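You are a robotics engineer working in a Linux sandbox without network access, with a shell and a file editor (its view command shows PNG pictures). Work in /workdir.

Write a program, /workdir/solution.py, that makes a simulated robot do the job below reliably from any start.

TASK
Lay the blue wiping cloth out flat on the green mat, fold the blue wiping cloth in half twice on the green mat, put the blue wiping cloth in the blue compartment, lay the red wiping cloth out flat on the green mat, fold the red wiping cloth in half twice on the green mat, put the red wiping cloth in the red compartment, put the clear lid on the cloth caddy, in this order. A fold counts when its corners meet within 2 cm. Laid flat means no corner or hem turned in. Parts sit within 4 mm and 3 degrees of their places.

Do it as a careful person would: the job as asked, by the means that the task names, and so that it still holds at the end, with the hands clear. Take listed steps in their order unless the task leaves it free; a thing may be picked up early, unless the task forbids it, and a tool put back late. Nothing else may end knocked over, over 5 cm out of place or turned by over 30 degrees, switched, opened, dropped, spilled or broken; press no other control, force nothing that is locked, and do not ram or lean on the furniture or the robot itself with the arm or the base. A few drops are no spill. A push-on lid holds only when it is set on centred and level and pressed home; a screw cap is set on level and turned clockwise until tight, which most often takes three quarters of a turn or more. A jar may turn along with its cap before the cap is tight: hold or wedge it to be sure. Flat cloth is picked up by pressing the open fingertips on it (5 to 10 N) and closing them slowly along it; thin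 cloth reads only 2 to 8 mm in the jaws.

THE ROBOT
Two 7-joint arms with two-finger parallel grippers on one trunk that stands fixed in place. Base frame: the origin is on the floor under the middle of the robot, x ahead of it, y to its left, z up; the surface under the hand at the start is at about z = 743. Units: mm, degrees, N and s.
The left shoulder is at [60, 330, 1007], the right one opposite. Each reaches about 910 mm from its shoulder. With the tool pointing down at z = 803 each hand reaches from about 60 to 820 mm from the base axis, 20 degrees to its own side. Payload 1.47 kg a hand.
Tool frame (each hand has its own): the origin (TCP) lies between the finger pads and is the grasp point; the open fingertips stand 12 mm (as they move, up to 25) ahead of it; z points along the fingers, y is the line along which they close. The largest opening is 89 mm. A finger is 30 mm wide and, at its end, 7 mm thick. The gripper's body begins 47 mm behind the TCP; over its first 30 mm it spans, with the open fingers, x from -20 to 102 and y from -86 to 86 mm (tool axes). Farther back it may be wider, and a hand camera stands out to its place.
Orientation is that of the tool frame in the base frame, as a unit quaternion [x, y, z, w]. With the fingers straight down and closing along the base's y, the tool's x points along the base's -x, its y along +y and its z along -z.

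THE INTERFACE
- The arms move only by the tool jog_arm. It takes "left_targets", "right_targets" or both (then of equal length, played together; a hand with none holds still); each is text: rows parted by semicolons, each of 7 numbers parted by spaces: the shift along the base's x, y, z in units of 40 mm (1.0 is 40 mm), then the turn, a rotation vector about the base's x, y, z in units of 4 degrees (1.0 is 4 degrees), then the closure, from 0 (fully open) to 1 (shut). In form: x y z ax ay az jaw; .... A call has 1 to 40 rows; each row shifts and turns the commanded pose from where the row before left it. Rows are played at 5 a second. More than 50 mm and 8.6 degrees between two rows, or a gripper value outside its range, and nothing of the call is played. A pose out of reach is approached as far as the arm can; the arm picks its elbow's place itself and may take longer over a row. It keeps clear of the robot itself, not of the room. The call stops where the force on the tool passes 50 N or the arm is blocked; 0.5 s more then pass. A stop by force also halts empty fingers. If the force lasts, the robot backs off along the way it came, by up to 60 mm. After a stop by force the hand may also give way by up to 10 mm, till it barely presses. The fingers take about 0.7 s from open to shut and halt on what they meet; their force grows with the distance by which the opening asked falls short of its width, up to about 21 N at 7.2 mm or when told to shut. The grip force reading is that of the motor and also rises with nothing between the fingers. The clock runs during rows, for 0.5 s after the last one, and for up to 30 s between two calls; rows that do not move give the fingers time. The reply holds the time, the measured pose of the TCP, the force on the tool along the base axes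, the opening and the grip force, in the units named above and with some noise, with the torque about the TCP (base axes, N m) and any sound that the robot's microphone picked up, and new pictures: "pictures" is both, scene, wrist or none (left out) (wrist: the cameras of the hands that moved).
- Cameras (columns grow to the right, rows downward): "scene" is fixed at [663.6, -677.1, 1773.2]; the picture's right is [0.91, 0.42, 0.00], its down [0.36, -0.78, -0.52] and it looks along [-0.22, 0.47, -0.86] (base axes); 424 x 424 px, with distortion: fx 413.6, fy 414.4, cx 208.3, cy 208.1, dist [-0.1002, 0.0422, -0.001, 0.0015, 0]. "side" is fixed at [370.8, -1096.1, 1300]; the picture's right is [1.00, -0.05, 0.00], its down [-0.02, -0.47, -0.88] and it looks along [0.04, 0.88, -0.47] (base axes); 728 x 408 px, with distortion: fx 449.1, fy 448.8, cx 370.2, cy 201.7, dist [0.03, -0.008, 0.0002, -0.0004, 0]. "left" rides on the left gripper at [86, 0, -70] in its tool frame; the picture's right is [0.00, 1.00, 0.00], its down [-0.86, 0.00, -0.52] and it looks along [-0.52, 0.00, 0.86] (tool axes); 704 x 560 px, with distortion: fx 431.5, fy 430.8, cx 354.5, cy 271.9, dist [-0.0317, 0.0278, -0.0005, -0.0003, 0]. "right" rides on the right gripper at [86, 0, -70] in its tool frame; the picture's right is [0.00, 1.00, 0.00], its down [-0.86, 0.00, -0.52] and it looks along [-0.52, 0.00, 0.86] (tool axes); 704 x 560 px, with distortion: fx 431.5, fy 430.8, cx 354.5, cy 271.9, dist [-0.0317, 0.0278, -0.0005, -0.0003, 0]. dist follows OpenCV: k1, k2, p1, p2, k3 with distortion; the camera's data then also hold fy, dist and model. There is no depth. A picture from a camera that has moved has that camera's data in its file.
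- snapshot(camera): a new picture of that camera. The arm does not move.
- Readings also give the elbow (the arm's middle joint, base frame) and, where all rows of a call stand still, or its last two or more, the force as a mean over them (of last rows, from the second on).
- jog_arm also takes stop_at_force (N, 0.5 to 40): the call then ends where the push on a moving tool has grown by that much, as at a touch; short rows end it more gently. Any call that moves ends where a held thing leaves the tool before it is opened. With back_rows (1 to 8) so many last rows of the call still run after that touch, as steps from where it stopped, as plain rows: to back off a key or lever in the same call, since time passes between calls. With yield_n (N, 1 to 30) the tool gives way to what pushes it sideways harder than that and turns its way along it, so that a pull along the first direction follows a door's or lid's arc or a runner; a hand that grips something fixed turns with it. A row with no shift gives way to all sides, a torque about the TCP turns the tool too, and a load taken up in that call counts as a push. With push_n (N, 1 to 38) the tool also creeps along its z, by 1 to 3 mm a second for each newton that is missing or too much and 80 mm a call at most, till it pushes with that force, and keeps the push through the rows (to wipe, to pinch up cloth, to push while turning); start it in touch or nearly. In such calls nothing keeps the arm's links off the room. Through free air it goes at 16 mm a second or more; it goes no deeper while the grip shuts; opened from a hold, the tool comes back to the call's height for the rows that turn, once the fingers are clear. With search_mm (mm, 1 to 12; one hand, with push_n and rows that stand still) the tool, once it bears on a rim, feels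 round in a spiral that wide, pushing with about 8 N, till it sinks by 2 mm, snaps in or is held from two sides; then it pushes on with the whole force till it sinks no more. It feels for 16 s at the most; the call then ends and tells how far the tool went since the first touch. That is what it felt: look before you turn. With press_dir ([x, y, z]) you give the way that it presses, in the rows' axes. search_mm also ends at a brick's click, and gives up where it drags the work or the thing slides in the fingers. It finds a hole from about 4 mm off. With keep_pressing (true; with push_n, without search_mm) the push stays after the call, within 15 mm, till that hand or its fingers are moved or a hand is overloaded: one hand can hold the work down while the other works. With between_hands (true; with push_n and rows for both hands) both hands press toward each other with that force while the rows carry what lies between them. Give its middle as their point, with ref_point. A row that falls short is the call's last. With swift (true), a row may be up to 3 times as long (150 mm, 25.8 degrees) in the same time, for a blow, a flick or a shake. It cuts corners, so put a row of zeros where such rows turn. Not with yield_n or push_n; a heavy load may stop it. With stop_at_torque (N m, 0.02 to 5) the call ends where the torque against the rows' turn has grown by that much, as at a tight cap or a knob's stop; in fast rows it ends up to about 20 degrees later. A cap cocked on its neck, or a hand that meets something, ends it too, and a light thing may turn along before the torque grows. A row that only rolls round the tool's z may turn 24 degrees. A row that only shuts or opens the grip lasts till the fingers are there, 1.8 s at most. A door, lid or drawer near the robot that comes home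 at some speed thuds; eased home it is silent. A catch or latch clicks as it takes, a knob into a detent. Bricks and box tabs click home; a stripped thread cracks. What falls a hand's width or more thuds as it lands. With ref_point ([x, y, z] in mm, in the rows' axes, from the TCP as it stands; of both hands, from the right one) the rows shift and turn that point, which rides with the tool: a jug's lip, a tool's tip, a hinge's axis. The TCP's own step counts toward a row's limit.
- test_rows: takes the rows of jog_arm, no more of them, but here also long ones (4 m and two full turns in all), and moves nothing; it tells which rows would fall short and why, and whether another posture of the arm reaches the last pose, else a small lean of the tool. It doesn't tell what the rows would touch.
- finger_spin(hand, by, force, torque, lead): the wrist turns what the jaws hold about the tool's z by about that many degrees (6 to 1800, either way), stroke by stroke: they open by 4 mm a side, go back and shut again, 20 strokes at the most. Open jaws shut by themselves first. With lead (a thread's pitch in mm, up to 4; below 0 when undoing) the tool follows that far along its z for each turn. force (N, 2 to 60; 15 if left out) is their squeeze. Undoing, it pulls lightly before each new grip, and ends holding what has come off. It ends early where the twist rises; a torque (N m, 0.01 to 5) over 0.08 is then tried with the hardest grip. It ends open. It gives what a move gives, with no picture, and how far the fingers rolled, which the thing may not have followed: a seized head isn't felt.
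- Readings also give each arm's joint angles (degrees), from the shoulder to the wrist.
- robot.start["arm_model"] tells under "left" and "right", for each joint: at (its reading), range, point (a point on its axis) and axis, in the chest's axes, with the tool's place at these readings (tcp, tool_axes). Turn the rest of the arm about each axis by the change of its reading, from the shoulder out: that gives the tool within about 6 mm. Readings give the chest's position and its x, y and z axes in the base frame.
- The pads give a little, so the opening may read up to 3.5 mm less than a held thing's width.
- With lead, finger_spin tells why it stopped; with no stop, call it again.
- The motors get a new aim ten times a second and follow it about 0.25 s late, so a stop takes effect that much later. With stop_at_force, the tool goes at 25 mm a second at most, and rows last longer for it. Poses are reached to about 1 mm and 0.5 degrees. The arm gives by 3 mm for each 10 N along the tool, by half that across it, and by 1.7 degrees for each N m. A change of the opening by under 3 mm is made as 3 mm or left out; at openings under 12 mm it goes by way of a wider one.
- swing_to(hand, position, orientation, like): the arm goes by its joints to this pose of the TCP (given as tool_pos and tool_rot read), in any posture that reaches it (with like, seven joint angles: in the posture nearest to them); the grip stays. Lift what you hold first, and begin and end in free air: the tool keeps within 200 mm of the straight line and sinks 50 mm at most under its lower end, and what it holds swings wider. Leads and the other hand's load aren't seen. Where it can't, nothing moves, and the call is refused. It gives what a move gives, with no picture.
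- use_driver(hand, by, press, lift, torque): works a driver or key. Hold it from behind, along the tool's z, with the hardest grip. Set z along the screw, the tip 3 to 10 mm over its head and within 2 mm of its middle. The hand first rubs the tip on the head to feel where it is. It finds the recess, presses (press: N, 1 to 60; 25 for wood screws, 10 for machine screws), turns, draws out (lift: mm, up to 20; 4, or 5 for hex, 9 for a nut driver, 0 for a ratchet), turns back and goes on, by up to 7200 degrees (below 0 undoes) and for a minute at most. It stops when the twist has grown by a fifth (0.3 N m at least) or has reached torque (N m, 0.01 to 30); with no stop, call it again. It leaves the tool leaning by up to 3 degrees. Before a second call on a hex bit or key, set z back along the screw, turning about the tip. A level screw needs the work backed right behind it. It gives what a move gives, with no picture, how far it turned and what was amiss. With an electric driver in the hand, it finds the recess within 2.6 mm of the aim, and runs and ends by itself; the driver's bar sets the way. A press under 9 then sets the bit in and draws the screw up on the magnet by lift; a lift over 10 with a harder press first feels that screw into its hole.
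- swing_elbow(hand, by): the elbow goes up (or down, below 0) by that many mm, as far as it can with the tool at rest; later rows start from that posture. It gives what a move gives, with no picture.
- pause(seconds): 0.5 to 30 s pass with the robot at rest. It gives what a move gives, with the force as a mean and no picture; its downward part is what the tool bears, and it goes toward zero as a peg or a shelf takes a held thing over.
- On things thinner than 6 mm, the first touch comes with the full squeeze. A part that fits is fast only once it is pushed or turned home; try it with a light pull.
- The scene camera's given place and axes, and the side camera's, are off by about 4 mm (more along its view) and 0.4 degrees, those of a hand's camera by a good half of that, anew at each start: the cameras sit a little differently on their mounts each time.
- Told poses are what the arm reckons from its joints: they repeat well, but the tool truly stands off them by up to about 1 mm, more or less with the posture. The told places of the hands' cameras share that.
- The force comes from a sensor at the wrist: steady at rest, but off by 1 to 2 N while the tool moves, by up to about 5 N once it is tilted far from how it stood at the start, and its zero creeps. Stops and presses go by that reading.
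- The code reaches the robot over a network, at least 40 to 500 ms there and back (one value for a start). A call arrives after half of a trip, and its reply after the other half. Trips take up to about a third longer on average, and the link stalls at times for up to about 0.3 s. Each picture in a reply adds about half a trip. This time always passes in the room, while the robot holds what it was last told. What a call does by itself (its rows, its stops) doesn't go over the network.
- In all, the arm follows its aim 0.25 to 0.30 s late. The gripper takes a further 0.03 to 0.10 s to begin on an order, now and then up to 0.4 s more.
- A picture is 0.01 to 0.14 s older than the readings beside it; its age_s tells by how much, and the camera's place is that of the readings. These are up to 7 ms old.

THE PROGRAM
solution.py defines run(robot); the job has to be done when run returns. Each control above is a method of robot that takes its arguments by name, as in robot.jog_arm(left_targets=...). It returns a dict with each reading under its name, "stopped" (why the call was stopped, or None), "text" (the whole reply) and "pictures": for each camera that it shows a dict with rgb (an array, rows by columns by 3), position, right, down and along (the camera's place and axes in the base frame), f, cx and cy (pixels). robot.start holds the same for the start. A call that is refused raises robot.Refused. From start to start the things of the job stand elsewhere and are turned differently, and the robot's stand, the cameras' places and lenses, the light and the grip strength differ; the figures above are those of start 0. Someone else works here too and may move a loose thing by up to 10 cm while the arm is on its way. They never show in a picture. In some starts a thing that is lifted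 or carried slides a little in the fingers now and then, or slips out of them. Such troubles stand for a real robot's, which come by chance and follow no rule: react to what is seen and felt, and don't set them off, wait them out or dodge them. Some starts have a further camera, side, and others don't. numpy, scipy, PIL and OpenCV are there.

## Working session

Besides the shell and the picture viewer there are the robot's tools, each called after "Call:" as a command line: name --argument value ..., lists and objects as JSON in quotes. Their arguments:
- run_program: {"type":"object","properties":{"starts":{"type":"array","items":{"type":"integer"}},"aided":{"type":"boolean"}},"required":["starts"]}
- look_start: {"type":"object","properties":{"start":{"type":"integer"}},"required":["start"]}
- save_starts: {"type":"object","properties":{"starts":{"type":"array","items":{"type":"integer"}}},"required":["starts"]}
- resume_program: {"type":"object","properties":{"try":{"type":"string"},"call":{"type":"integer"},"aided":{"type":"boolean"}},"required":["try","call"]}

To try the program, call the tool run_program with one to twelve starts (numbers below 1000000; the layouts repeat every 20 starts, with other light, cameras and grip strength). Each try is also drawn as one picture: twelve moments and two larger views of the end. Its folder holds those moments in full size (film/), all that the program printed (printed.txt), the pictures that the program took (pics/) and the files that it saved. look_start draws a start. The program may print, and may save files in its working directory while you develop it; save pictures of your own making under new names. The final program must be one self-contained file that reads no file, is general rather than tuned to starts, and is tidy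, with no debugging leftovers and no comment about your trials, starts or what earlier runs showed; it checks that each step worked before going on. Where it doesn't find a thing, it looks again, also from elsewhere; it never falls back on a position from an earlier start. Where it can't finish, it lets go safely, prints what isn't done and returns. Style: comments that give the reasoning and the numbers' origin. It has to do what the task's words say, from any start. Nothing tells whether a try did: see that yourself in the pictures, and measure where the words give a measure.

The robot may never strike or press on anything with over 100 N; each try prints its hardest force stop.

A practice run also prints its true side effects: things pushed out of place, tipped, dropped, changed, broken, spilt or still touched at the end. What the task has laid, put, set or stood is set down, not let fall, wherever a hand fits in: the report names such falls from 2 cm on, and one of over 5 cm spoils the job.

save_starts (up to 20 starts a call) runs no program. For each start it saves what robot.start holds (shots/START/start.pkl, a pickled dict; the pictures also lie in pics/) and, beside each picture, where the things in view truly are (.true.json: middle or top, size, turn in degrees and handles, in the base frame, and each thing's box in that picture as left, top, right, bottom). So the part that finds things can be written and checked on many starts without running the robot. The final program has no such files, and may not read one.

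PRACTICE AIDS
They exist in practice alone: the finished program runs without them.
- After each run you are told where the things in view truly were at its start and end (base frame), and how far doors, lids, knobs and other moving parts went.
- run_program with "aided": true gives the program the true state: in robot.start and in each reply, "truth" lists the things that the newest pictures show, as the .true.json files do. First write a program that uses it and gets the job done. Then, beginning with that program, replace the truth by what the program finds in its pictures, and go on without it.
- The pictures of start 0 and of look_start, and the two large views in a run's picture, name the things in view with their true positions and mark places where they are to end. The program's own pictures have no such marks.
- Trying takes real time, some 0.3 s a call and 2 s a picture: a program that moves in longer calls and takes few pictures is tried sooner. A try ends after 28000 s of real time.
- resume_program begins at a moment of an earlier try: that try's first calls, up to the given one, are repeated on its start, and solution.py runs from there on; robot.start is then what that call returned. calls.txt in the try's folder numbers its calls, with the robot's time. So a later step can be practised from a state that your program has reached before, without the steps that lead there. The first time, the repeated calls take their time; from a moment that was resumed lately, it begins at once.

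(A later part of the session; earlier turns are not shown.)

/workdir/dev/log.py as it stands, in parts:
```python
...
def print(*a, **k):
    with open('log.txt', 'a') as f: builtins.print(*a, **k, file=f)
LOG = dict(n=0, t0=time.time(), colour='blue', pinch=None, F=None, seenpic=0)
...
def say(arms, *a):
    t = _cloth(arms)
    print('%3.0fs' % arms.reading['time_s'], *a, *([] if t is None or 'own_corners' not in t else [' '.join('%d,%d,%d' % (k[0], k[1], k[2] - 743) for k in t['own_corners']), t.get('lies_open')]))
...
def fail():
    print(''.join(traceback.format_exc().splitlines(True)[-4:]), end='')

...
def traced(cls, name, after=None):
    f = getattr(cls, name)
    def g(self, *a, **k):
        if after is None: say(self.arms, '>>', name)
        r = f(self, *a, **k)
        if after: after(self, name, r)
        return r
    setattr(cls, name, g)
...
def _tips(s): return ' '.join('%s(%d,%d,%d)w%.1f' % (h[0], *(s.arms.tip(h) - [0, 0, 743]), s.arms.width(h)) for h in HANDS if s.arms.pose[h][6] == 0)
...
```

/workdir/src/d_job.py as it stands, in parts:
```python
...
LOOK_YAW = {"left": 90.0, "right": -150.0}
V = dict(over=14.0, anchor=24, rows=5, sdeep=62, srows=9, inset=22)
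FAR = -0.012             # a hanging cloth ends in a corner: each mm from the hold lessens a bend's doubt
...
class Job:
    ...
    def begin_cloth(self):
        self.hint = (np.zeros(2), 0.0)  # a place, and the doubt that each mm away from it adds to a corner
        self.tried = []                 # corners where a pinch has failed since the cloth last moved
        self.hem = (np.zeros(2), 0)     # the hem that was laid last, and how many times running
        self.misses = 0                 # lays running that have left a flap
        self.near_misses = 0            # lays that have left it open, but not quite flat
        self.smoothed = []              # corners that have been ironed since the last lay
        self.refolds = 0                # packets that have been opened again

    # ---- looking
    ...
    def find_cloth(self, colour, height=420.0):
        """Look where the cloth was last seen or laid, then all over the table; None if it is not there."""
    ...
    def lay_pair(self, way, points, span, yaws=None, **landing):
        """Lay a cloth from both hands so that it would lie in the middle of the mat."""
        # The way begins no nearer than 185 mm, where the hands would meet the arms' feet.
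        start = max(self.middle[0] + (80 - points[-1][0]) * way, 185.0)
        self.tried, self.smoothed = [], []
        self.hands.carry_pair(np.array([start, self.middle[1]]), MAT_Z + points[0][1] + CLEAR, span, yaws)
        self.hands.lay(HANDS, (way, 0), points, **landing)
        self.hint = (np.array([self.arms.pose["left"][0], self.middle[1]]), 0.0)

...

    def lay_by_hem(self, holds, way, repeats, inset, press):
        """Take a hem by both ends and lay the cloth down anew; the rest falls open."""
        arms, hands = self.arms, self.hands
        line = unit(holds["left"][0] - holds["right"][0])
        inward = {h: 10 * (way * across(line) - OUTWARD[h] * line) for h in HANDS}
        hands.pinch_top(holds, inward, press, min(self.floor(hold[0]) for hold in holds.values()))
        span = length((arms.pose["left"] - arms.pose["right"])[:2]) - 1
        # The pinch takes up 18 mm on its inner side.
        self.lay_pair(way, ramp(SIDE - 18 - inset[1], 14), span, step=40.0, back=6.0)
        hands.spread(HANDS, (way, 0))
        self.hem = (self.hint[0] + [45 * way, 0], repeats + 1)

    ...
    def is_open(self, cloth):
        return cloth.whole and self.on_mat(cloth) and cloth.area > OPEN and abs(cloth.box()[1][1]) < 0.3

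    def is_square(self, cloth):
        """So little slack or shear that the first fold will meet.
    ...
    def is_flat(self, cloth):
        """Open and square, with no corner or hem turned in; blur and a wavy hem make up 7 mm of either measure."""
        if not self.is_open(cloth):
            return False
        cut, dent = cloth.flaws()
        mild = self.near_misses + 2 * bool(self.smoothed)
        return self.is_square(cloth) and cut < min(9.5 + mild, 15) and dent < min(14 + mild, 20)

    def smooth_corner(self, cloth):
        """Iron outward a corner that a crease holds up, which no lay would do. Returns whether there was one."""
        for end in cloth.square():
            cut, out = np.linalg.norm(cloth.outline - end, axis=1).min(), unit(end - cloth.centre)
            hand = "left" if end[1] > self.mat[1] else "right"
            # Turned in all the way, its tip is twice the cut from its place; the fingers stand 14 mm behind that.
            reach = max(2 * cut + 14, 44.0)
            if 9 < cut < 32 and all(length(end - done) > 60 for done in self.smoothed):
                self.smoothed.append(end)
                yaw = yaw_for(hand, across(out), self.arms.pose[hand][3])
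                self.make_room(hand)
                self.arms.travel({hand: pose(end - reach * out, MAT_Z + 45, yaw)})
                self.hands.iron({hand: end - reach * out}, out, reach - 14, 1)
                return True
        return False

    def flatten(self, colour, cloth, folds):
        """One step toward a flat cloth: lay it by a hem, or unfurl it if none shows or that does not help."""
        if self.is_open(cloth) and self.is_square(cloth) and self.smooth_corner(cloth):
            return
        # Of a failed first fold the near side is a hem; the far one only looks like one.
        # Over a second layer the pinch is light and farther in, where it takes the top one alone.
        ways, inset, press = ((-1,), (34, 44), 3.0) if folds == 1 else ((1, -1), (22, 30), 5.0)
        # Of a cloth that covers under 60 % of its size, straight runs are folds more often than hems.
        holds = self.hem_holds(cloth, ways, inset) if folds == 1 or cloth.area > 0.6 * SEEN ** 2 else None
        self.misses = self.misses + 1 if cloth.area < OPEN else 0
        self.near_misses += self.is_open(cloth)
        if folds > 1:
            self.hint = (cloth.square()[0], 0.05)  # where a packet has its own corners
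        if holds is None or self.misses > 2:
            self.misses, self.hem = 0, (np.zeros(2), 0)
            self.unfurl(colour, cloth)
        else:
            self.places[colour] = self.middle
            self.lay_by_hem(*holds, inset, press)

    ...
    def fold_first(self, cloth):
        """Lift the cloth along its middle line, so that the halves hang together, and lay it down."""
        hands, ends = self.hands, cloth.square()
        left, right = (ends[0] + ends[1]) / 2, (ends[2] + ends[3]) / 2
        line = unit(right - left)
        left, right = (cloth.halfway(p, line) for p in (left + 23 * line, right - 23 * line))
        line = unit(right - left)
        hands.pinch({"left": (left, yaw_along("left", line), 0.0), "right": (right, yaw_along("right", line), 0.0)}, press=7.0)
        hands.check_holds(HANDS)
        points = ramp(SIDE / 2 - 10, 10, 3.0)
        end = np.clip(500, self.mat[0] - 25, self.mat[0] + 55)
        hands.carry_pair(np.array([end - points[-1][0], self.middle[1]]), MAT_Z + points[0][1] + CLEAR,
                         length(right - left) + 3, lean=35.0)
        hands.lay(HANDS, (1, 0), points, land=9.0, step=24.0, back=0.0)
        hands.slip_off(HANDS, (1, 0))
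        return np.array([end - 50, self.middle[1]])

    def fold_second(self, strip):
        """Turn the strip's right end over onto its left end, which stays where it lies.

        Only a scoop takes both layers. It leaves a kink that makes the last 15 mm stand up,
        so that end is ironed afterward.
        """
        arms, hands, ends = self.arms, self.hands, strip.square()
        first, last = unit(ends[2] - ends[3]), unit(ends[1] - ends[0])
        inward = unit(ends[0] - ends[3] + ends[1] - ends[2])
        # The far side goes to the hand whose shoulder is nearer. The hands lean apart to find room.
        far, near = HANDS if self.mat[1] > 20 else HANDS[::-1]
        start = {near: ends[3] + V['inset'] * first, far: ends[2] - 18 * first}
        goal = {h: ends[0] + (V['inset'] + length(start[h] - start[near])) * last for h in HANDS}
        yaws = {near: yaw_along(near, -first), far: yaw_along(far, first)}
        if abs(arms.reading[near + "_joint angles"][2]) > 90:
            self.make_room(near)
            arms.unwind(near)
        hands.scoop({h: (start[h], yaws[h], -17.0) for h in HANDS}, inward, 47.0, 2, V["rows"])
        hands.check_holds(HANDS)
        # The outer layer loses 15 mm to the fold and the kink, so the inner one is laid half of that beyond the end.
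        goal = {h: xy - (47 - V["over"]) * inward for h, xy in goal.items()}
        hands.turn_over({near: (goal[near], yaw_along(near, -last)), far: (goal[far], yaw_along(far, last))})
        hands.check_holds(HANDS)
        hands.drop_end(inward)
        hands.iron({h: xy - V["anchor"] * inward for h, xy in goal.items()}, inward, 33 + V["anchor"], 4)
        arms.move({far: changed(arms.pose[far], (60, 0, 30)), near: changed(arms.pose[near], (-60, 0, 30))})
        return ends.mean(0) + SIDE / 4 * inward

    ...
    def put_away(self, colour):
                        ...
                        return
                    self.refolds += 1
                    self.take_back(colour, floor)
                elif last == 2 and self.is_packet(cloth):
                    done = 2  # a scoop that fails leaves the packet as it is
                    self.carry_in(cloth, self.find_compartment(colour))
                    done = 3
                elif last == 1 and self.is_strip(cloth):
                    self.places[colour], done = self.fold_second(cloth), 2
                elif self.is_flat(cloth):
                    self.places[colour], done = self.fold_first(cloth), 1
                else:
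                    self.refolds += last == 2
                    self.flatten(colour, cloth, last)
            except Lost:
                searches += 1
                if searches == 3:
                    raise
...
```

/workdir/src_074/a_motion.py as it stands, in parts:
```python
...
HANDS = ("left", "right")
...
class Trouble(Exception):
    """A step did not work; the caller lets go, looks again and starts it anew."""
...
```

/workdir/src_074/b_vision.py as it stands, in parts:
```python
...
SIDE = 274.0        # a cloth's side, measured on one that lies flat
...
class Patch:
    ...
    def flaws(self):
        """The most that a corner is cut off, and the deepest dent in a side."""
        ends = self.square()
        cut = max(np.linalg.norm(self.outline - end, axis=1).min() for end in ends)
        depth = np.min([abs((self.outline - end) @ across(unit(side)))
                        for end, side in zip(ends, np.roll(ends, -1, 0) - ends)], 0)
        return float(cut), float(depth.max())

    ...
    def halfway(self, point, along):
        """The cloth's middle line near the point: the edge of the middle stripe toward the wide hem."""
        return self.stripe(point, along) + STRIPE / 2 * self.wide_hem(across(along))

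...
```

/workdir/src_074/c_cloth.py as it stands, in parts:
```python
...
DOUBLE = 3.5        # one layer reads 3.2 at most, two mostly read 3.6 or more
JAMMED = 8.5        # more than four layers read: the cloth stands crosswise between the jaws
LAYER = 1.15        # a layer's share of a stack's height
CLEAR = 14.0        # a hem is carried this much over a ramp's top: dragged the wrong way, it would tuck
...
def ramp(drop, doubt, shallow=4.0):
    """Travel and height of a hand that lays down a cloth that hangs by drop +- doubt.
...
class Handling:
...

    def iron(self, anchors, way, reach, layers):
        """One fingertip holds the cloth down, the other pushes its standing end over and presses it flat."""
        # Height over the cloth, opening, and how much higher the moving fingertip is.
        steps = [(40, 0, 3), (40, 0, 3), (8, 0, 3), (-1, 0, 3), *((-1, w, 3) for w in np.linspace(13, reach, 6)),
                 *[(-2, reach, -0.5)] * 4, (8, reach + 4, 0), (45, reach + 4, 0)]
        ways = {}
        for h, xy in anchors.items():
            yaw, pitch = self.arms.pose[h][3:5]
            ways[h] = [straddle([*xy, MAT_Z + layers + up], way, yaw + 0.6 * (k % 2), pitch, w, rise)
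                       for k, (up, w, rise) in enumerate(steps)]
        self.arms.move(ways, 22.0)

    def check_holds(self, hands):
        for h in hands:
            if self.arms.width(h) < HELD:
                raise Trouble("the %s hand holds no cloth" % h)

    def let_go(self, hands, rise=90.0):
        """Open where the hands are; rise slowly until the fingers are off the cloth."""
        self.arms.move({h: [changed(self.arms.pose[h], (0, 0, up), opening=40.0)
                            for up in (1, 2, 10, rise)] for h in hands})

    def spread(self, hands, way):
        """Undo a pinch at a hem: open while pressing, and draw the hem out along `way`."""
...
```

View /workdir/t.png

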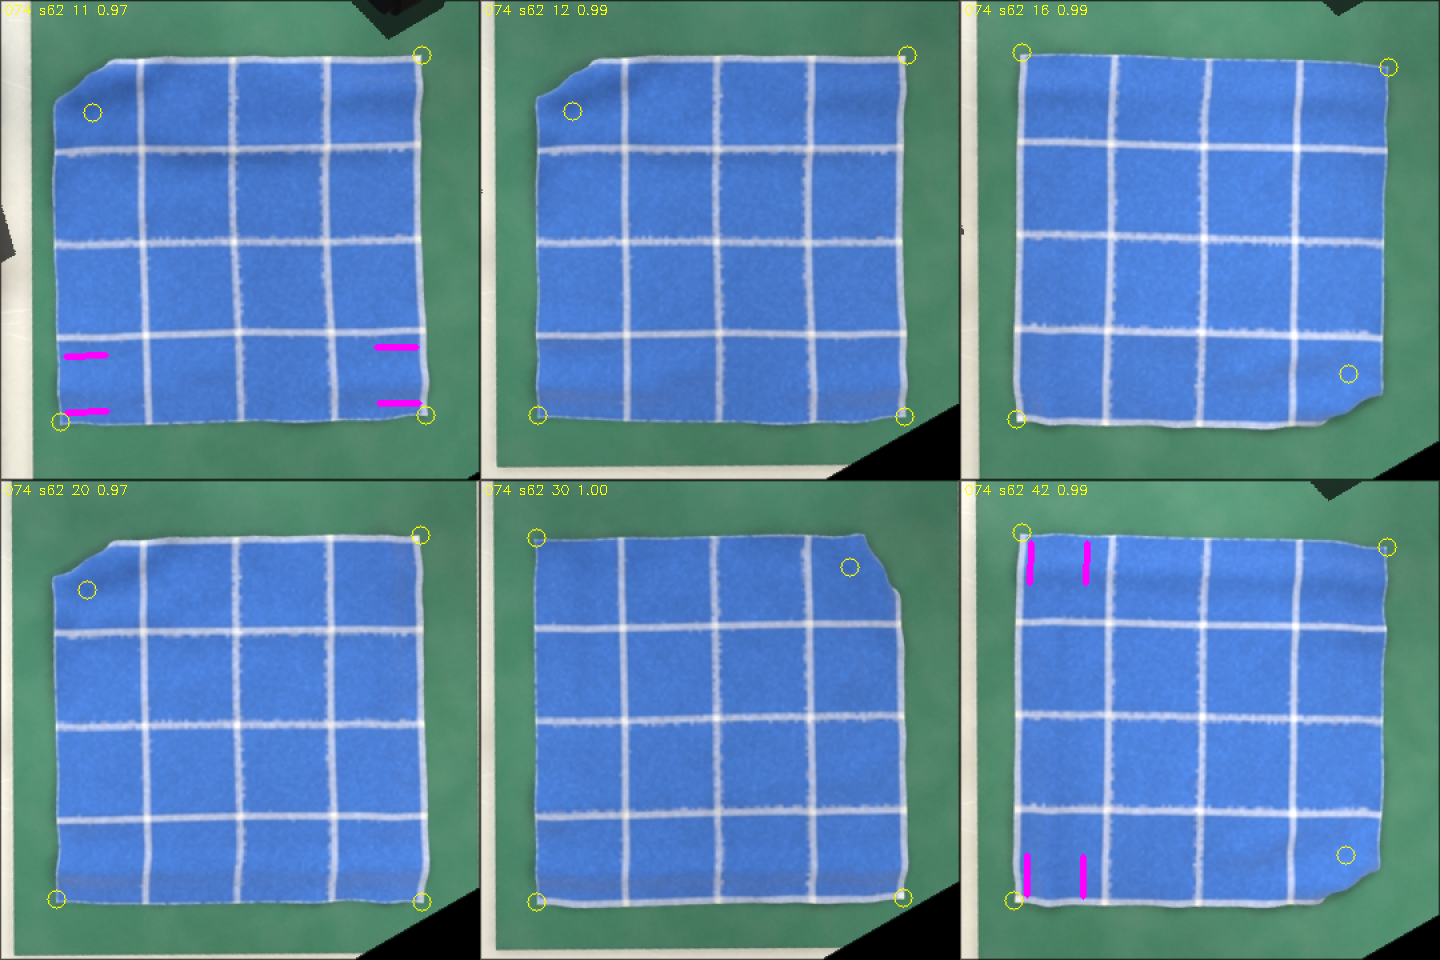

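```bash
cd /workdir; grep -n -B8 -A3 "force on the tool" runs/074_start61/times.txt | cut -c1-150; grep -n -B8 -A3 "force on the tool" runs/074_start71/times.txt | cut -c1-150; grep -n "23[5-9]\.\|24[0-9]\.\|25[0-4]\." runs/074_start61/calls.txt | cut -c1-250 | head -30
```

```text
18-jog_arm 64.6 sim 4.6 real 44.4 
19-jog_arm 66.6 sim 2.0 real 17.7 
20-swing_elbow 67.7 sim 1.1 real 7.2 
21-jog_arm 69.5 sim 1.8 real 13.8 
22-jog_arm 73.0 sim 3.5 real 22.2 
23-jog_arm 74.4 sim 1.4 real 8.9 
24-jog_arm 75.6 sim 1.2 real 9.2 
25-jog_arm 78.3 sim 2.7 real 21.9 
26:jog_arm 80.2 sim 1.9 real 12.8 stopped in row 5 (right hand): the force on the tool changed by as much as was asked; the commanded pose now lies on
27-jog_arm 84.6 sim 4.4 real 37.1 
28-jog_arm 89.4 sim 4.8 real 45.2 
29-jog_arm 91.4 sim 2.0 real 11.9 
--
72-jog_arm 228.8 sim 4.2 real 27.9 
73-jog_arm 230.8 sim 2.0 real 10.7 
74-jog_arm 235.6 sim 4.8 real 8.4 
75-jog_arm 245.5 sim 3.9 real 8.5 
76-jog_arm 247.0 sim 1.5 real 7.1 
77-jog_arm 248.2 sim 1.2 real 9.0 
78-jog_arm 249.6 sim 1.4 real 7.9 
79-jog_arm 251.0 sim 1.4 real 5.9 
80:jog_arm 252.7 sim 1.7 real 14.3 stopped in row 5 (right hand): the force on the tool passed its limit at 50 N (the readings are from after the stop
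81-jog_arm 254.4 sim 1.7 real 16.2 
82-jog_arm 257.0 sim 2.6 real 13.3 
83-jog_arm 262.1 sim 5.1 real 8.1 
--
118-jog_arm 368.9 sim 3.6 real 24.5 
119-jog_arm 372.9 sim 4.0 real 21.2 
120-jog_arm 377.0 sim 4.1 real 21.6 
121-jog_arm 382.6 sim 5.6 real 38.5 
122-jog_arm 385.8 sim 3.2 real 20.7 
123-jog_arm 389.8 sim 4.0 real 24.3 
124-jog_arm 391.2 sim 1.4 real 9.7 
125-jog_arm 393.9 sim 2.7 real 18.6 
126:jog_arm 397.1 sim 3.2 real 27.2 stopped in row 12 (left hand): the force on the tool changed by as much as was asked; the commanded pose now lies 
127-jog_arm 400.5 sim 3.4 real 24.8 
128-jog_arm 405.3 sim 4.8 real 35.2 
129-jog_arm 407.1 sim 1.8 real 12.7 
130-swing_elbow 408.7 sim 1.6 real 8.5 
131-jog_arm 410.6 sim 1.9 real 8.1 
132-jog_arm 413.6 sim 3.0 real 17.0 
133-jog_arm 415.1 sim 1.5 real 8.5 
134-jog_arm 417.7 sim 2.6 real 18.0 
135:jog_arm 419.6 sim 1.9 real 13.4 stopped in row 5 (right hand): the force on the tool changed by as much as was asked; the commanded pose now lies 
136-jog_arm 423.8 sim 4.2 real 38.0 
137-jog_arm 428.6 sim 4.8 real 38.9 
138-jog_arm 430.4 sim 1.8 real 12.5 
13-jog_arm 46.2 sim 4.3 real 30.4 
14-jog_arm 47.5 sim 1.3 real 9.3 
15-jog_arm 50.0 sim 2.5 real 20.1 
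16-jog_arm 53.2 sim 3.2 real 21.3 
17-jog_arm 59.2 sim 6.0 real 37.8 
18-jog_arm 60.7 sim 1.5 real 13.2 
19-jog_arm 61.8 sim 1.1 real 10.0 
20-jog_arm 64.3 sim 2.5 real 20.4 
21:jog_arm 66.8 sim 2.5 real 21.8 stopped in row 9 (left hand): the force on the tool changed by as much as was asked; the commanded pose now lies on 
22-jog_arm 69.8 sim 3.0 real 30.5 
23-jog_arm 74.3 sim 4.5 real 40.4 
24-jog_arm 76.2 sim 1.9 real 13.1 
25-swing_elbow 78.0 sim 1.8 real 14.7 
26-jog_arm 79.7 sim 1.7 real 11.3 
27-jog_arm 82.5 sim 2.8 real 18.3 
28-jog_arm 83.8 sim 1.3 real 9.7 
29-jog_arm 86.3 sim 2.5 real 19.8 
30:jog_arm 88.8 sim 2.5 real 19.1 stopped in row 9 (right hand): the force on the tool changed by as much as was asked; the commanded pose now lies on
31-jog_arm 92.5 sim 3.7 real 33.8 
32-jog_arm 97.2 sim 4.7 real 40.3 
33-jog_arm 98.9 sim 1.7 real 11.6 
34-swing_elbow 99.8 sim 0.9 real 4.1 
35-jog_arm 101.7 sim 1.9 real 9.9 
36-jog_arm 103.9 sim 2.2 real 11.6 
37-jog_arm 107.7 sim 3.8 real 19.4 
38-jog_arm 109.7 sim 2.0 real 10.2 
39-jog_arm 112.2 sim 2.5 real 15.9 
40:jog_arm 114.3 sim 2.1 real 13.0 stopped in row 7 (left hand): the force on the tool changed by as much as was asked; the commanded pose now lies on
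41-jog_arm 118.4 sim 4.1 real 31.8 
42-jog_arm 123.1 sim 4.7 real 34.6 
43-jog_arm 124.7 sim 1.6 real 11.5 
--
66-jog_arm 192.4 sim 4.1 real 30.8 
67-jog_arm 194.3 sim 1.9 real 11.5 
68-jog_arm 198.9 sim 4.6 real 7.9 
69-jog_arm 208.7 sim 4.5 real 12.1 
70-jog_arm 210.0 sim 1.3 real 5.6 
71-jog_arm 211.1 sim 1.1 real 5.5 
72-jog_arm 212.7 sim 1.6 real 5.6 
73-jog_arm 214.0 sim 1.3 real 4.4 
74:jog_arm 215.5 sim 1.5 real 10.5 stopped in row 5 (right hand): the force on the tool passed its limit at 50 N (the readings are from after the stop
75-jog_arm 217.0 sim 1.5 real 12.0 
76-jog_arm 219.5 sim 2.5 real 8.3 
77-jog_arm 224.2 sim 4.7 real 7.5 
--
82-jog_arm 237.8 sim 2.9 real 20.3 
83-jog_arm 241.3 sim 3.5 real 18.1 
84-jog_arm 244.2 sim 2.9 real 17.8 
85-jog_arm 249.6 sim 5.4 real 37.8 
86-jog_arm 253.5 sim 3.9 real 23.6 
87-jog_arm 257.6 sim 4.1 real 22.6 
88-jog_arm 258.8 sim 1.2 real 8.1 
89-jog_arm 261.4 sim 2.6 real 19.9 
90:jog_arm 263.3 sim 1.9 real 15.9 stopped in row 6 (left hand): the force on the tool changed by as much as was asked; the commanded pose now lies on
91-jog_arm 266.4 sim 3.1 real 27.2 
92-jog_arm 271.0 sim 4.6 real 37.5 
93-jog_arm 272.8 sim 1.8 real 12.6 
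94-swing_elbow 274.1 sim 1.3 real 9.6 
95-jog_arm 276.0 sim 1.9 real 12.2 
96-jog_arm 279.6 sim 3.6 real 21.0 
97-jog_arm 280.8 sim 1.2 real 8.4 
98-jog_arm 283.3 sim 2.5 real 16.8 
99:jog_arm 285.0 sim 1.7 real 13.5 stopped in row 5 (right hand): the force on the tool changed by as much as was asked; the commanded pose now lies o
100-jog_arm 288.6 sim 3.6 real 30.4 
101-jog_arm 293.9 sim 5.3 real 43.6 
102-jog_arm 296.3 sim 2.4 real 15.6 
103-swing_elbow 297.3 sim 1.0 real 5.1 
104-jog_arm 299.2 sim 1.9 real 11.0 
105-jog_arm 301.4 sim 2.2 real 13.0 
106-jog_arm 305.5 sim 4.1 real 21.7 
107-jog_arm 307.6 sim 2.1 real 11.0 
108-jog_arm 310.1 sim 2.5 real 14.9 
109:jog_arm 312.1 sim 2.0 real 13.8 stopped in row 7 (left hand): the force on the tool changed by as much as was asked; the commanded pose now lies o
110-jog_arm 316.0 sim 3.9 real 28.6 
111-jog_arm 320.8 sim 4.8 real 33.7 
112-jog_arm 322.4 sim 1.6 real 10.0 
--
143-jog_arm 400.6 sim 3.1 real 15.7 
144-jog_arm 405.0 sim 4.4 real 23.1 
145-jog_arm 406.7 sim 1.7 real 13.6 
146-swing_elbow 407.9 sim 1.2 real 7.1 
147-jog_arm 409.6 sim 1.7 real 10.8 
148-jog_arm 412.5 sim 2.9 real 14.9 
149-jog_arm 413.9 sim 1.4 real 8.9 
150-jog_arm 416.4 sim 2.5 real 18.3 
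151:jog_arm 418.0 sim 1.6 real 9.9 stopped in row 4 (right hand): the force on the tool changed by as much as was asked; the commanded pose now lies o
152-jog_arm 421.8 sim 3.8 real 29.0 
153-jog_arm 426.5 sim 4.7 real 36.1 
154-jog_arm 428.2 sim 1.7 real 11.4 
--
174-jog_arm 485.5 sim 2.5 real 19.4 
175-jog_arm 486.4 sim 0.9 real 9.3 
176-jog_arm 488.0 sim 1.6 real 7.9 
177-jog_arm 490.3 sim 2.3 real 10.5 
178-jog_arm 491.9 sim 1.6 real 7.6 
179-jog_arm 497.9 sim 6.0 real 25.2 
180-jog_arm 499.2 sim 1.3 real 9.0 
181-jog_arm 501.7 sim 2.5 real 21.8 
182:jog_arm 504.0 sim 2.3 real 19.8 stopped in row 8 (right hand): the force on the tool changed by as much as was asked; the commanded pose now lies 
183-jog_arm 507.9 sim 3.9 real 30.9 
184-jog_arm 512.4 sim 4.5 real 36.7 
185-jog_arm 514.1 sim 1.7 real 13.8 
87:87 235.6 s jog_arm
88:88 235.8 s snapshot
89:89 241.6 s swing_to
90:90 245.5 s jog_arm
91:91 247.0 s jog_arm
92:92 248.2 s jog_arm
93:93 249.6 s jog_arm
94:94 251.0 s jog_arm
95:95 252.7 s jog_arm
96:96 254.4 s jog_arm
```

```bash
cd /workdir; python3 /tmp/f2c.py 074 | cut -c1-230; cat /tmp/f2c.py; grep -l "passed its limit" runs/0[4-7]*/times.txt
```

```text
start60 b 13 over=10 rows=5  strip 1-2   7  -2  -2  4-3  10  -5  -1  Bmv  -6   1
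      fold 1-2   6   0  -2 | 3-B  -8  16  10 | 4-B   0   4   4 | 3D  22 2D  19
      stow 1-2   9   3  -2 | 3-B  -8  18   8 | 4-B  -8   2   3 | 3D  23 2D  21 sdeep=56 w [6.8]
start61 b 29 over=10 rows=5  strip 1-2  10  10  -5  4-3   4   7  -1  Bmv  -0  -4
      fold 1-2   9   8  -4 | 3-B  -4  14  10 | 4-B  80 -91   9 | 3D 134 2D 134
start63 b 14 over=10 rows=5  strip 1-2  -2   2  -6  4-3 -13 -11  -2  Bmv -20 -10
      fold 1-2  -2   3  -6 | 3-B  22  12   4 | 4-B   8  12   2 | 3D  26 2D  25
      stow 1-2   3   8  -5 | 3-B  20  11   2 | 4-B   0   8  10 | 3D  27 2D  27 sdeep=62 w [8.6]
start63 r 31 over=18 rows=2  strip 1-2   2   5   2  4-3   3  19  12  Bmv   4  -9
      fold 1-2   2   3   0 | 3-B  -7  20   4 | 4-B  -7  22   0 | 3D  24 2D  24
      stow 1-2  -2  -4   1 | 3-B  -8  10   4 | 4-B   0  24  -0 | 3D  26 2D  26 sdeep=62 w [10.1]
start64 b 29 over=18 rows=2  strip 1-2   1  -2  -2  4-3  16  -4  -2  Bmv  -8  -2
      fold 1-2   2  -2  -2 | 3-B   6  27  13 | 4-B  16   9  22 | 3D  32 2D  28
      stow 1-2   4   1  -3 | 3-B  11  26  12 | 4-B   8   6  22 | 3D  31 2D  29 sdeep=56 w [6.2]
start65 b 16 over=18 rows=5  strip 1-2   2   9  -1  4-3   4   2  -2  Bmv  -2 -18
      fold 1-2  -1   7  -2 | 3-B   0  32   7 | 4-B   4   6   7 | 3D  36 2D  35
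      stow 1-2  -2  18  -2 | 3-B  24  25  10 | 4-B  20  -4  11 | 3D  42 2D  41 sdeep=56 w [9.9]
start65 r 32 over=10 rows=5  strip 1-2  12  -3   0  4-3   8  -2  -2  Bmv   3   2
      fold 1-2  10  -2  -1 | 3-B -13  -3  12 | 4-B  -9 -10  14 | 3D  22 2D  18
      stow 1-2 -40  35 -24 | 3-B  28 -16  -6 | 4-B -37 -24 -14 | 3D  66 2D  65 sdeep=62 w [8.7]
start66 b 15 over=18 rows=5  strip 1-2 -10   3   0  4-3  -9   7   0  Bmv -22 -18
      fold 1-2 -13  -2   0 | 3-B  18   5  19 | 4-B   8  15  15 | 3D  32 2D  26
      stow 1-2 -18  -5   0 | 3-B  11 -22  17 | 4-B   7  -0  16 | 3D  33 2D  28 sdeep=62 w [9.9]
start66 r 29 over=18 rows=2  strip 1-2   1   2  -1  4-3   6  -6   0  Bmv  -8 -12
      fold 1-2   0   3  -2 | 3-B   6  26  -1 | 4-B  18  24   6 | 3D  31 2D  31
      stow 1-2   3   5  -1 | 3-B   6  18  -0 | 4-B   6  10   8 | 3D  22 2D  22 sdeep=56 w [5.7]
start67 b 12 over=10 rows=2  strip 1-2   2   6  -7  4-3   4   4  -1  Bmv   0 -10
      fold 1-2   1   5  -1 | 3-B -12  14  10 | 4-B -12  -2  12 | 3D  22 2D  19
      stow 1-2   1   5  -4 | 3-B -22  -2  12 | 4-B -24 -18  11 | 3D  35 2D  32 sdeep=62 w [10.1]
start67 r 31 over=18 rows=5  strip 1-2   2  -2  -7  4-3   3  -6  -8  Bmv   6   0
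      fold 1-2  -2  -3  -1 | 3-B -10  12   8 | 4-B  -8  12  10 | 3D  19 2D  17
      stow 1-2   4   2  -1 | 3-B -10   5  14 | 4-B -15  -1   8 | 3D  20 2D  17 sdeep=62 w [6.8]
start68 b 15 over=10 rows=2  strip 1-2 -10   1   0  4-3  -4   1   3  Bmv   0  -8
      fold 1-2  -9   0   0 | 3-B  -8  11   6 | 4-B -10  16   6 | 3D  23 2D  22
      stow 1-2  -8  15   0 | 3-B -14   4   4 | 4-B -12  18   7 | 3D  30 2D  30 sdeep=56 w [7.1]
start68 r 27 over=18 rows=5  strip 1-2   2   2  -4  4-3  -2  -1  -2  Bmv  -2  -6
      fold 1-2   1   1  -1 | 3-B  -2  24   6 | 4-B  -2  18   6 | 3D  25 2D  24
      stow 1-2  24  31   0 | 3-B  -9   8   9 | 4-B -16  -6   5 | 3D  39 2D  39 sdeep=62 w [4.1]
start69 b 21 over=10 rows=2  strip 1-2  12   7   0  4-3  11   6   0  Bmv -11   4
      fold 1-2  12  10  -1 | 3-B  -3  14   2 | 4-B  88 -66  24 | 3D 123 2D 121
start70 b 12 over=10 rows=2  strip 1-2   1  -3  -5  4-3  -1   1  -1  Bmv  -2  10
      fold 1-2   2  -2  -2 | 3-B  12   2  17 | 4-B   3   1  15 | 3D  21 2D  13
      stow 1-2   4   2  -5 | 3-B  13   1  18 | 4-B   1  -4  14 | 3D  23 2D  15 sdeep=56 w [5.3]
import json,glob,numpy as np,itertools,sys,re
i=lambda v:' '.join('%3.0f'%x for x in v)
for f in sorted(glob.glob('runs/%s*/rec.jsonl'%sys.argv[1])):
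    last=None
    for l in open(f):
        r=json.loads(l)
        if r['kind']=='f2':
            b,a=np.array(r['before']['k']),np.array(r['after']['k'])
            o=np.argsort(-b[:,1]); L=sorted(o[:2],key=lambda i:a[i,2]); R=sorted(o[2:],key=lambda i:a[i,2])
            # true pairing: L1-L4 share a hem, L2-L3 too
            l1,l2=L; l4=[j for j in R if (j-l1)%2][0]; l3=[j for j in R if j!=l4][0]
            last=(l1,l2,l3,l4)
            def row(a):
                B=(a[l1]+a[l2])/2
                return '1-2 %s | 3-B %s | 4-B %s | 3D %3.0f 2D %3.0f'%(i(a[l1]-a[l2]),i(a[l3]-B),i(a[l4]-B),max(np.linalg.norm(p-q) for p in a for q in a),max(np.linalg.norm((p-q)[:2]) for p in a for q in a))
            print(f[9:-10],r['colour'][0],'%2d'%r['pic'],r['v'],' strip 1-2',i(b[l1]-b[l2]),' 4-3',i(b[l4]-b[l3]),' Bmv',i(((a-b)[l1]+(a-b)[l2])[:2]/2))
            print('      fold',row(a))
        if r['kind']=='stow' and r['after']['k']: print('      stow',row(np.array(r['after']['k'])),r.get('v'),'w',[t[3] for t in r['hang']['tips'].values()])
runs/053_start11/times.txt
runs/053_start22/times.txt
runs/074_start61/times.txt
runs/074_start71/times.txt
```

```bash
cd /workdir; grep -n "snapshot" runs/074_start62/calls.txt | head -16; grep -h "^R f1" runs/074_*/log.txt | cut -c1-100
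```

```text
2:2 4.3 s snapshot
4:4 8.5 s snapshot
6:6 12.6 s snapshot
8:8 15.2 s snapshot
14:14 29.8 s snapshot
18:18 42.7 s snapshot
28:28 66.0 s snapshot
39:39 90.2 s snapshot
42:42 94.7 s snapshot
52:52 121.0 s snapshot
56:56 132.5 s snapshot
66:66 160.0 s snapshot
70:70 172.0 s snapshot
80:80 198.3 s snapshot
85:85 213.8 s snapshot
96:96 243.5 s snapshot
R f1  [[7, -2, -2], [10, -5, -1]]
R f1  [[12, 5, -1], [11, 6, -1]]
R f1  [[10, 10, -5], [4, 7, -1]]
R f1  [[-2, 2, -6], [-13, -11, -2]]
R f1  [[-2, -5, -2], [-3, -19, -12]]
R f1  [[1, -2, -2], [16, -4, -2]]
R f1  [[2, 9, -1], [4, 2, -2]]
R f1  [[12, -3, 0], [8, -2, -2]]
R f1  [[10, -3, 0], [-9, 7, 0]]
R f1  [[1, 2, -1], [6, -6, 0]]
R f1  [[2, 6, -7], [4, 4, -1]]
R f1  [[2, -2, -7], [3, -6, -8]]
R f1  [[-10, 1, 0], [4, -1, -3]]
R f1  [[2, 2, -4], [-2, -1, -2]]
R f1  [[12, 7, 0], [11, 6, 0]]
R f1  [[1, -3, -5], [-1, 1, -1]]
R f1  [[11, 15, -6], [-3, 14, 0]]
R f1  [[4, -11, -1], [12, -4, -12]]
```

```bash
cd /workdir; for s in 60 63 64 65 66 67 68 69 70; do echo == $s $(grep "^mat " runs/074_start$s/log.txt | cut -c1-20); grep -A16 ">> fold_second" runs/074_start$s/log.txt | grep "fold_second\| scoop \|turn_over\|iron\|give" | grep -v "File\|arms\." | cut -c1-170; done
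```

```text
== 60 mat [439.3 44.4] {'
156s >> fold_second 371,173,3 378,-97,2 388,-102,1 378,171,1 0.5
     scoop [array([1.9, 0.9]), array([2.2, 0.1])] [4.0, 9.7]
171s    scoop l(498,-53,14)w4.0 r(399,-54,14)w9.7 375,177,4 382,-59,11 389,-63,2 380,176,1 0.45
     give 0
175s    turn_over l(491,145,14)w4.0 r(392,140,14)w9.4 370,174,2 375,135,14 382,121,12 376,173,1 0.24
182s    iron  365,173,3 360,189,12 368,177,6 371,173,1 0.28
     scoop [array([3.5, 0.1])] [6.8]
205s    scoop r(439,109,11)w6.8 355,162,3 348,178,12 357,168,6 361,163,1 0.2
== 63 mat [439.6 -54.9] {'
156s >> fold_second 381,86,7 391,-173,3 378,-184,1 379,88,1 0.5
     scoop [array([ 1.6, -0.7]), array([0.9, 0.3])] [3.9, 6.2]
168s    scoop l(397,-138,12)w3.9 r(494,-141,14)w6.2 373,84,7 396,-139,25 380,-140,9 371,86,1 0.42
     give 0
172s    turn_over l(401,52,14)w3.9 r(500,51,13)w6.2 371,79,10 401,52,26 385,52,10 367,82,1 0.24
178s    iron  361,75,7 382,89,8 368,88,6 359,78,1 0.27
458s >> fold_second 381,87,3 390,-172,15 387,-191,3 379,82,1 0.49
     scoop [array([ 1.9, -1.2]), array([0.5, 0.1])] [3.1, 3.9]
472s    scoop l(403,-144,11)w3.1 r(500,-143,14)w3.9 383,85,3 394,-146,32 391,-156,4 381,82,1 0.44
     give 3
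477s    turn_over l(395,59,15)w3.1 r(492,59,13)w3.5 384,82,3 386,59,35 383,47,10 382,78,1 0.23
483s    iron  385,77,1 377,97,1 377,96,5 383,74,1 0.28
== 64 mat [539.3 144.5] {'
433s >> fold_second 411,-4,3 395,0,5 396,272,4 397,270,2 0.49
     scoop [array([ 0.8, -0.3]), array([ 1.9, -0.2])] [3.1, 3.9]
452s    scoop l(514,44,12)w3.1 r(414,44,14)w3.9 408,32,1 401,43,21 395,273,4 396,271,2 0.44
     give 0
456s    turn_over l(517,253,13)w3.1 r(417,246,17)w3.9 412,231,10 403,248,22 395,273,7 396,272,2 0.23
464s    iron  405,278,24 395,296,15 388,270,3 390,268,1 0.28
     scoop [array([3.5, 0.3])] [6.2]
489s    scoop r(460,207,13)w6.2 403,279,28 392,305,13 386,277,3 388,276,1 0.22
== 65 mat [440. -56.5] {'
187s >> fold_second 377,-184,3 378,80,2 380,89,1 381,-182,1 0.5
     scoop [array([ 2.8, -0.1]), array([ 1.3, -0.3])] [3.3, 4.8]
199s    scoop l(398,-142,13)w3.3 r(498,-144,13)w4.8 380,-143,18 381,76,2 383,85,1 385,-143,16 0.43
     give 0
205s    turn_over l(400,59,14)w3.3 r(502,61,13)w3.6 382,59,19 378,65,3 377,72,1 387,59,16 0.23
212s    iron  377,98,9 377,63,3 376,70,1 381,72,9 0.27
424s >> fold_second 379,91,1 391,88,1 383,-182,1 375,-180,3 0.49
     scoop [array([2.1, 0. ]), array([1.2, 0. ])] [4.5, 4.8]
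448s    scoop l(398,-141,14)w4.5 r(495,-146,13)w4.8 384,91,1 394,89,1 384,-142,13 378,-142,20 0.44
     give 3
452s    turn_over l(398,53,15)w4.5 r(496,56,11)w3.6 384,90,2 393,89,1 384,52,14 378,55,20 0.25
461s    iron  383,92,2 393,90,1 379,81,15 375,88,13 0.26
     scoop [array([ 3.8, -0.2])] [8.7]
483s    scoop r(453,14,11)w8.7 376,99,3 386,98,1 374,86,14 369,94,14 0.22
== 66 mat [490.1 -5. ] {'
200s >> fold_second 387,136,1 397,133,1 394,-144,1 385,-137,1 0.5
     scoop [array([ 2.6, -0. ]), array([0.5, 0.4])] [3.4, 7.2]
214s    scoop l(402,-98,14)w3.4 r(507,-96,13)w7.2 369,129,1 381,128,1 393,-99,9 385,-99,14 0.44
     give 3
218s    turn_over l(404,108,14)w3.4 r(509,112,9)w7.6 363,118,6 376,119,1 396,103,9 387,107,14 0.25
230s    iron  363,115,1 376,117,1 388,121,20 377,131,16 0.28
     scoop [array([3.8, 0.4])] [9.9]
257s    scoop r(457,68,11)w9.9 357,131,1 370,134,1 382,129,19 371,143,15 0.23
468s >> fold_second 382,127,3 384,-139,5 390,-145,5 383,129,2 0.49
     scoop [array([3. , 0.3]), array([0.7, 0.2])] [6.1, 4.6]
484s    scoop l(403,-99,14)w6.1 r(506,-98,16)w4.6 378,126,3 387,-101,23 394,-102,21 379,128,1 0.44
     give 3
488s    turn_over l(406,103,13)w5.7 r(508,106,11)w4.2 377,115,3 389,107,20 396,105,20 376,118,1 0.24
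497s    iron  375,115,3 381,142,1 393,140,8 375,118,1 0.27
     scoop [array([3.9, 0.9])] [5.7]
521s    scoop r(454,55,14)w5.7 373,123,3 378,150,1 384,142,9 372,126,1 0.22
== 67 mat [441.1 44.2] {'
142s >> fold_second 381,-101,3 385,-97,2 379,176,1 377,170,8 0.51
     scoop [array([ 1. , -0.7]), array([2.6, 0.5])] [4.7, 3.6]
160s    scoop l(500,-54,11)w4.7 r(402,-55,15)w3.6 381,-57,22 384,-57,12 385,169,1 383,163,8 0.43
     give 0
164s    turn_over l(493,140,12)w4.7 r(397,139,14)w3.2 374,142,21 378,136,12 384,166,1 382,160,9 0.25
171s    iron  367,177,12 366,162,13 379,166,1 378,161,2 0.28
     scoop [array([4.4, 0.7])] [10.1]
194s    scoop r(444,99,12)w10.1 375,196,14 373,181,14 387,186,1 385,181,2 0.22
488s >> fold_second 380,-96,1 380,175,1 378,177,8 377,-90,9 0.5
     scoop [array([ 1.7, -0.2]), array([ 2.7, -0.2])] [4.3, 3.2]
506s    scoop l(497,-52,12)w4.3 r(398,-51,14)w3.2 380,-52,10 383,175,1 383,176,8 378,-51,21 0.43
     give 0
510s    turn_over l(496,151,12)w4.3 r(397,148,13)w3.2 378,142,10 383,171,1 386,173,3 376,153,19 0.24
517s    iron  377,188,11 384,175,1 386,178,2 375,189,10 0.28
     scoop [array([4.4, 0.9])] [6.8]
537s    scoop r(443,104,12)w6.8 375,189,10 381,182,1 383,185,2 374,194,14 0.2
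== 68 mat [439.1 95.3] {'
201s >> fold_second 379,-45,1 387,227,1 377,228,1 375,-44,4 0.5
     scoop [array([ 0.7, -0.1]), array([1.7, 0.4])] [4.8, 4.4]
220s    scoop l(492,-5,15)w4.8 r(392,0,15)w4.4 380,0,12 390,228,1 381,229,1 378,0,20 0.44
     give 0
224s    turn_over l(495,194,14)w4.4 r(394,192,15)w4.4 383,190,13 387,221,1 379,220,1 380,195,21 0.24
232s    iron  375,231,7 387,220,1 378,220,1 372,236,7 0.28
     scoop [array([3.7, 0.1])] [7.1]
256s    scoop r(452,155,13)w7.1 366,221,6 380,215,1 371,214,1 364,228,8 0.2
408s >> fold_second 377,-49,1 379,-48,3 379,224,5 381,226,1 0.51
     scoop [array([-0.1, -0.5]), array([ 1.8, -0.3])] [8.3, 4.8]
428s    scoop l(497,-5,12)w8.3 r(396,-5,13)w4.8 378,-7,9 388,-7,11 382,228,5 384,230,1 0.44
     give 0
432s    turn_over l(498,201,12)w8.3 r(397,200,14)w4.8 380,198,11 390,199,13 381,221,7 382,222,1 0.24
440s    iron  376,237,8 377,242,8 378,218,2 379,219,1 0.28
     scoop [array([3.3, 0.2])] [4.1]
463s    scoop r(451,159,10)w4.1 385,242,7 387,252,8 385,229,3 386,229,1 0.2
== 69 mat [489.4 -5.4] {'
342s >> fold_second 383,-145,1 386,129,1 398,136,1 394,-139,1 0.5
     scoop [array([2.7, 0.3]), array([1.1, 0.3])] [2.6, 4.5]
356s    scoop l(402,-98,13)w2.6 r(502,-97,14)w4.5 383,-98,8 383,129,1 395,136,1 418,-137,1 0.46
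     give 3
362s    turn_over l(405,99,15)w2.6 r(505,98,10)w4.5 385,100,9 380,136,1 391,145,1 477,35,34 0.25
369s    iron  378,150,4 375,131,2 387,141,1 469,70,26 0.27
== 70 mat [439.5 45.6] {'
153s >> fold_second 376,179,6 381,-97,2 380,-96,1 377,176,1 0.5
     scoop [array([ 1.3, -1.1]), array([2.4, 0.3])] [5.3, 7.9]
169s    scoop l(496,-50,10)w5.3 r(399,-50,14)w7.9 369,176,7 385,-53,22 381,-53,10 370,175,1 0.44
     give 0
174s    turn_over l(491,142,10)w4.8 r(394,142,13)w3.3 374,184,4 382,148,22 377,140,11 375,182,1 0.24
181s    iron  373,189,3 386,190,19 377,189,17 375,187,1 0.26
     scoop [array([4. , 0.5])] [5.3]
206s    scoop r(432,109,12)w5.3 373,196,4 386,197,20 376,192,18 375,194,1 0.2
```

```bash
cd /workdir; python3 - <<'E'
import re
def sub(f, a, b):
    s = open(f).read(); assert s.count(a) == 1, (a, s.count(a)); open(f, 'w').write(s.replace(a, b))
J, C = 'src/d_job.py', 'src/c_cloth.py'
sub(J, "V = dict(over=14.0, anchor=24, rows=5, sdeep=62, srows=9, inset=22)", "V = dict(over=6.0, anchor=24, rows=5, sdeep=58, srows=9, inset=24)")
sub(J, """        self.smoothed = []              # corners that have been ironed since the last lay
""", """        self.smoothed = []              # corners that have been ironed since the last lay
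        self.turned = False             # whether that lay has turned the cloth over
""")
sub(J, "        self.tried, self.smoothed = [], []\n", "        self.tried, self.smoothed, self.turned = [], [], False\n")
sub(J, '''    def lay_by_hem(self, holds, way, repeats, inset, press):
        """Take a hem by both ends and lay the cloth down anew; the rest falls open."""''',
'''    def lay_by_hem(self, holds, way, repeats, inset, press, turn):
        """Take a hem by both ends and lay the cloth down anew; the rest falls open.

        Laid the other way, to `turn` it, it lands on its other face with that hem turned back.
        """''')
sub(J, """        self.lay_pair(way, ramp(SIDE - 18 - inset[1], 14), span, step=40.0, back=6.0)
        hands.spread(HANDS, (way, 0))
""", """        way = -way if turn else way
        self.lay_pair(way, ramp(SIDE - 18 - inset[1], 14), span, step=40.0, back=6.0)
        self.turned = turn
        if turn:
            hands.let_go(HANDS)
        else:
            hands.spread(HANDS, (way, 0))
""")
sub(J, "        if self.is_open(cloth) and self.is_square(cloth) and self.smooth_corner(cloth):\n            return\n",
"""        if self.is_open(cloth) and (self.turned or self.is_square(cloth)) and self.smooth_corner(cloth):
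            return
        # A corner that stays cut off after lays and ironing is creased under the cloth, where no finger gets at it.
        turn = bool(self.smoothed) and not self.turned and self.near_misses > 1 and cloth.flaws()[0] > 15
""")
sub(J, "self.lay_by_hem(*holds, inset, press)", "self.lay_by_hem(*holds, inset, press, turn)")
sub(J, "self.hands.iron({hand: end - reach * out}, out, reach - 14, 1)", "self.hands.iron({hand: end - reach * out}, out, reach - 14, 0.0, 1.0)")
sub(J, '''inward, 33 + V["anchor"], 4)''', '''inward, 33 + V["anchor"], 4.0, 3.0)''')
sub(C, '''    def iron(self, anchors, way, reach, layers):
        """One fingertip holds the cloth down, the other pushes its standing end over and presses it flat."""
        # Height over the cloth, opening, and how much higher the moving fingertip is.
        steps = [(40, 0, 3), (40, 0, 3), (8, 0, 3), (-1, 0, 3), *((-1, w, 3) for w in np.linspace(13, reach, 6)),
                 *[(-2, reach, -0.5)] * 4, (8, reach + 4, 0), (45, reach + 4, 0)]''',
'''    def iron(self, anchors, way, reach, height, skim):
        """One fingertip holds the cloth down; the other, `skim` higher, pushes its standing end over and presses it."""
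        # Height over the cloth, opening, and how much higher the moving fingertip is.
        steps = [*((up, 0, skim) for up in (40, 40, 8, -1)), *((-1, w, skim) for w in np.linspace(13, reach, 6)),
                 *[(-2, reach, -0.5)] * 4, (8, reach + 4, 0), (45, reach + 4, 0)]''')
sub(C, "MAT_Z + layers + up]", "MAT_Z + height + up]")
sub(J, """        left, right = (cloth.halfway(p, line) for p in (left + 23 * line, right - 23 * line))
""", """        # The half that lands first loses 4 mm on the way down, so the pinch gives it 2 mm of the other.
        left, right = (cloth.halfway(p, line) - [2, 0] for p in (left + 23 * line, right - 23 * line))
""")
sub(J, """inward, 47.0, 2, V["rows"])
        hands.check_holds(HANDS)
""", """inward, 47.0, 2, V["rows"])
        if min(map(arms.width, HANDS)) < BOTH:
            hands.spread(HANDS, -inward)
            raise Trouble("a hand holds only the upper layer")
""")
sub(C, "JAMMED = 8.5        # more than four layers read: the cloth stands crosswise between the jaws\n", "BOTH = 2.95         # a scoop reads 3.1 or more with both layers of a strip, 2.6 with one\n")
sub(J, """                    self.places[colour], done = self.fold_second(cloth), 2
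""", """                    done = 1
                    self.places[colour], done = self.fold_second(cloth), 2
""")
E
cat > dev/t12.py <<'E'
# resume test: a corner tucked under
for n in ('iron',): traced(Handling, n, lambda s, n, r: say(s.arms, '   ' + n, _tips(s)))
def run(robot):
    job = Job(robot); arms = LOG['arms'] = job.arms
    job.mat = np.array([440., 45]); job.mat_size = np.array([380., 350]); job.middle = job.mat + [-12, -4]; job.caddy = job.mat + [0, -300]
    job.places['blue'] = job.middle; job.near_misses = 2; job.smoothed = [np.array([325., -95])]
    try:
        for k in range(5):
            c = job.find_cloth('blue', 410.0)
            if job.is_flat(c): print('FLAT'); break
            if k < 4: job.flatten('blue', c, 0)
    except Exception: fail()
E
grep "^mat " runs/074_start62/log.txt; dev/mk.sh dev/log.py dev/t12.py
DEV="dev/log.py" python3 dev/dry.py "job.near_misses=2; job.smoothed=[np.array([325.,-95])]; job.flatten('blue', cloth, 0); builtins.print(job.turned); job.smooth_corner(cloth)" runs/074_start62/k_12.pkl; tail -5 /tmp/dry/log.txt
```

```text
mat [439.7  44.6] {'right': array([-0.86150034, -1.30640069]), 'left': array([ 2.15006314, -0.64444343])}
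True
uns/074_start62/k_12.pkl ok 26s
     hem way (1, 0)
     pinch l [562, 156] y90 w2.0 r [562, -78] y-270 w2.0 F [(4.9984891083630085, 1.8), (4.996035238606868, 1.8)]
 15s    hang l(710,157,254)w2.0 r(710,-76,254)w2.0 321,179,1 363,-72,1 591,-98,2 592,177,1 0.99
 20s    laid l(352,157,2)w2.0 r(352,-76,2)w2.0 321,179,1 363,-72,1 591,-98,2 592,177,1 0.99
 21s << lay_by_hem 321,179,1 363,-72,1 591,-98,2 592,177,1 0.99
```

Call:
resume_program --try "074_start62" --call 66 --aided true

```text
start 62: the program ran to its end; ended at 249 s after 34 calls; force stops 0; side effects: none; picture: runs/075_start62/film.png
truly, at the start (base frame, mm): blue wiping cloth middle [317.0, 279.0, 758.0], its own corners [[282.0, 380.0, 743.0], [291.0, 293.0, 741.0], [276.0, 185.0, 744.0], [418.0, 328.0, 742.0]], 30% lying open; green mat top [439.0, 45.0, 743.0], turned -90.0 degrees; blue compartment top [344.0, -260.0, 744.0], turned -90.0 degrees; red wiping cloth middle [605.0, 362.0, 760.0], its own corners [[525.0, 429.0, 749.0], [582.0, 366.0, 741.0], [585.0, 322.0, 747.0], [673.0, 443.0, 741.0]], 28% lying open; red compartment top [525.0, -260.0, 744.0], turned -90.0 degrees; clear lid middle [533.0, -491.0, 758.0], turned -95.0 degrees; cloth caddy middle [434.0, -260.0, 765.0], turned -90.0 degrees
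truly, at the end (base frame, mm): blue wiping cloth middle [436.0, 39.0, 745.0], its own corners [[576.0, 175.0, 744.0], [551.0, -91.0, 753.0], [309.0, -97.0, 744.0], [305.0, 176.0, 744.0]], 97% lying open; green mat top [439.0, 45.0, 743.0], turned -90.0 degrees; blue compartment top [344.0, -260.0, 744.0], turned -90.0 degrees; red wiping cloth middle [605.0, 362.0, 760.0], its own corners [[525.0, 429.0, 749.0], [582.0, 366.0, 741.0], [585.0, 322.0, 747.0], [673.0, 443.0, 741.0]], 28% lying open; red compartment top [525.0, -260.0, 744.0], turned -90.0 degrees; clear lid middle [533.0, -491.0, 758.0], turned -95.0 degrees; cloth caddy middle [434.0, -260.0, 765.0], turned -90.0 degrees
```

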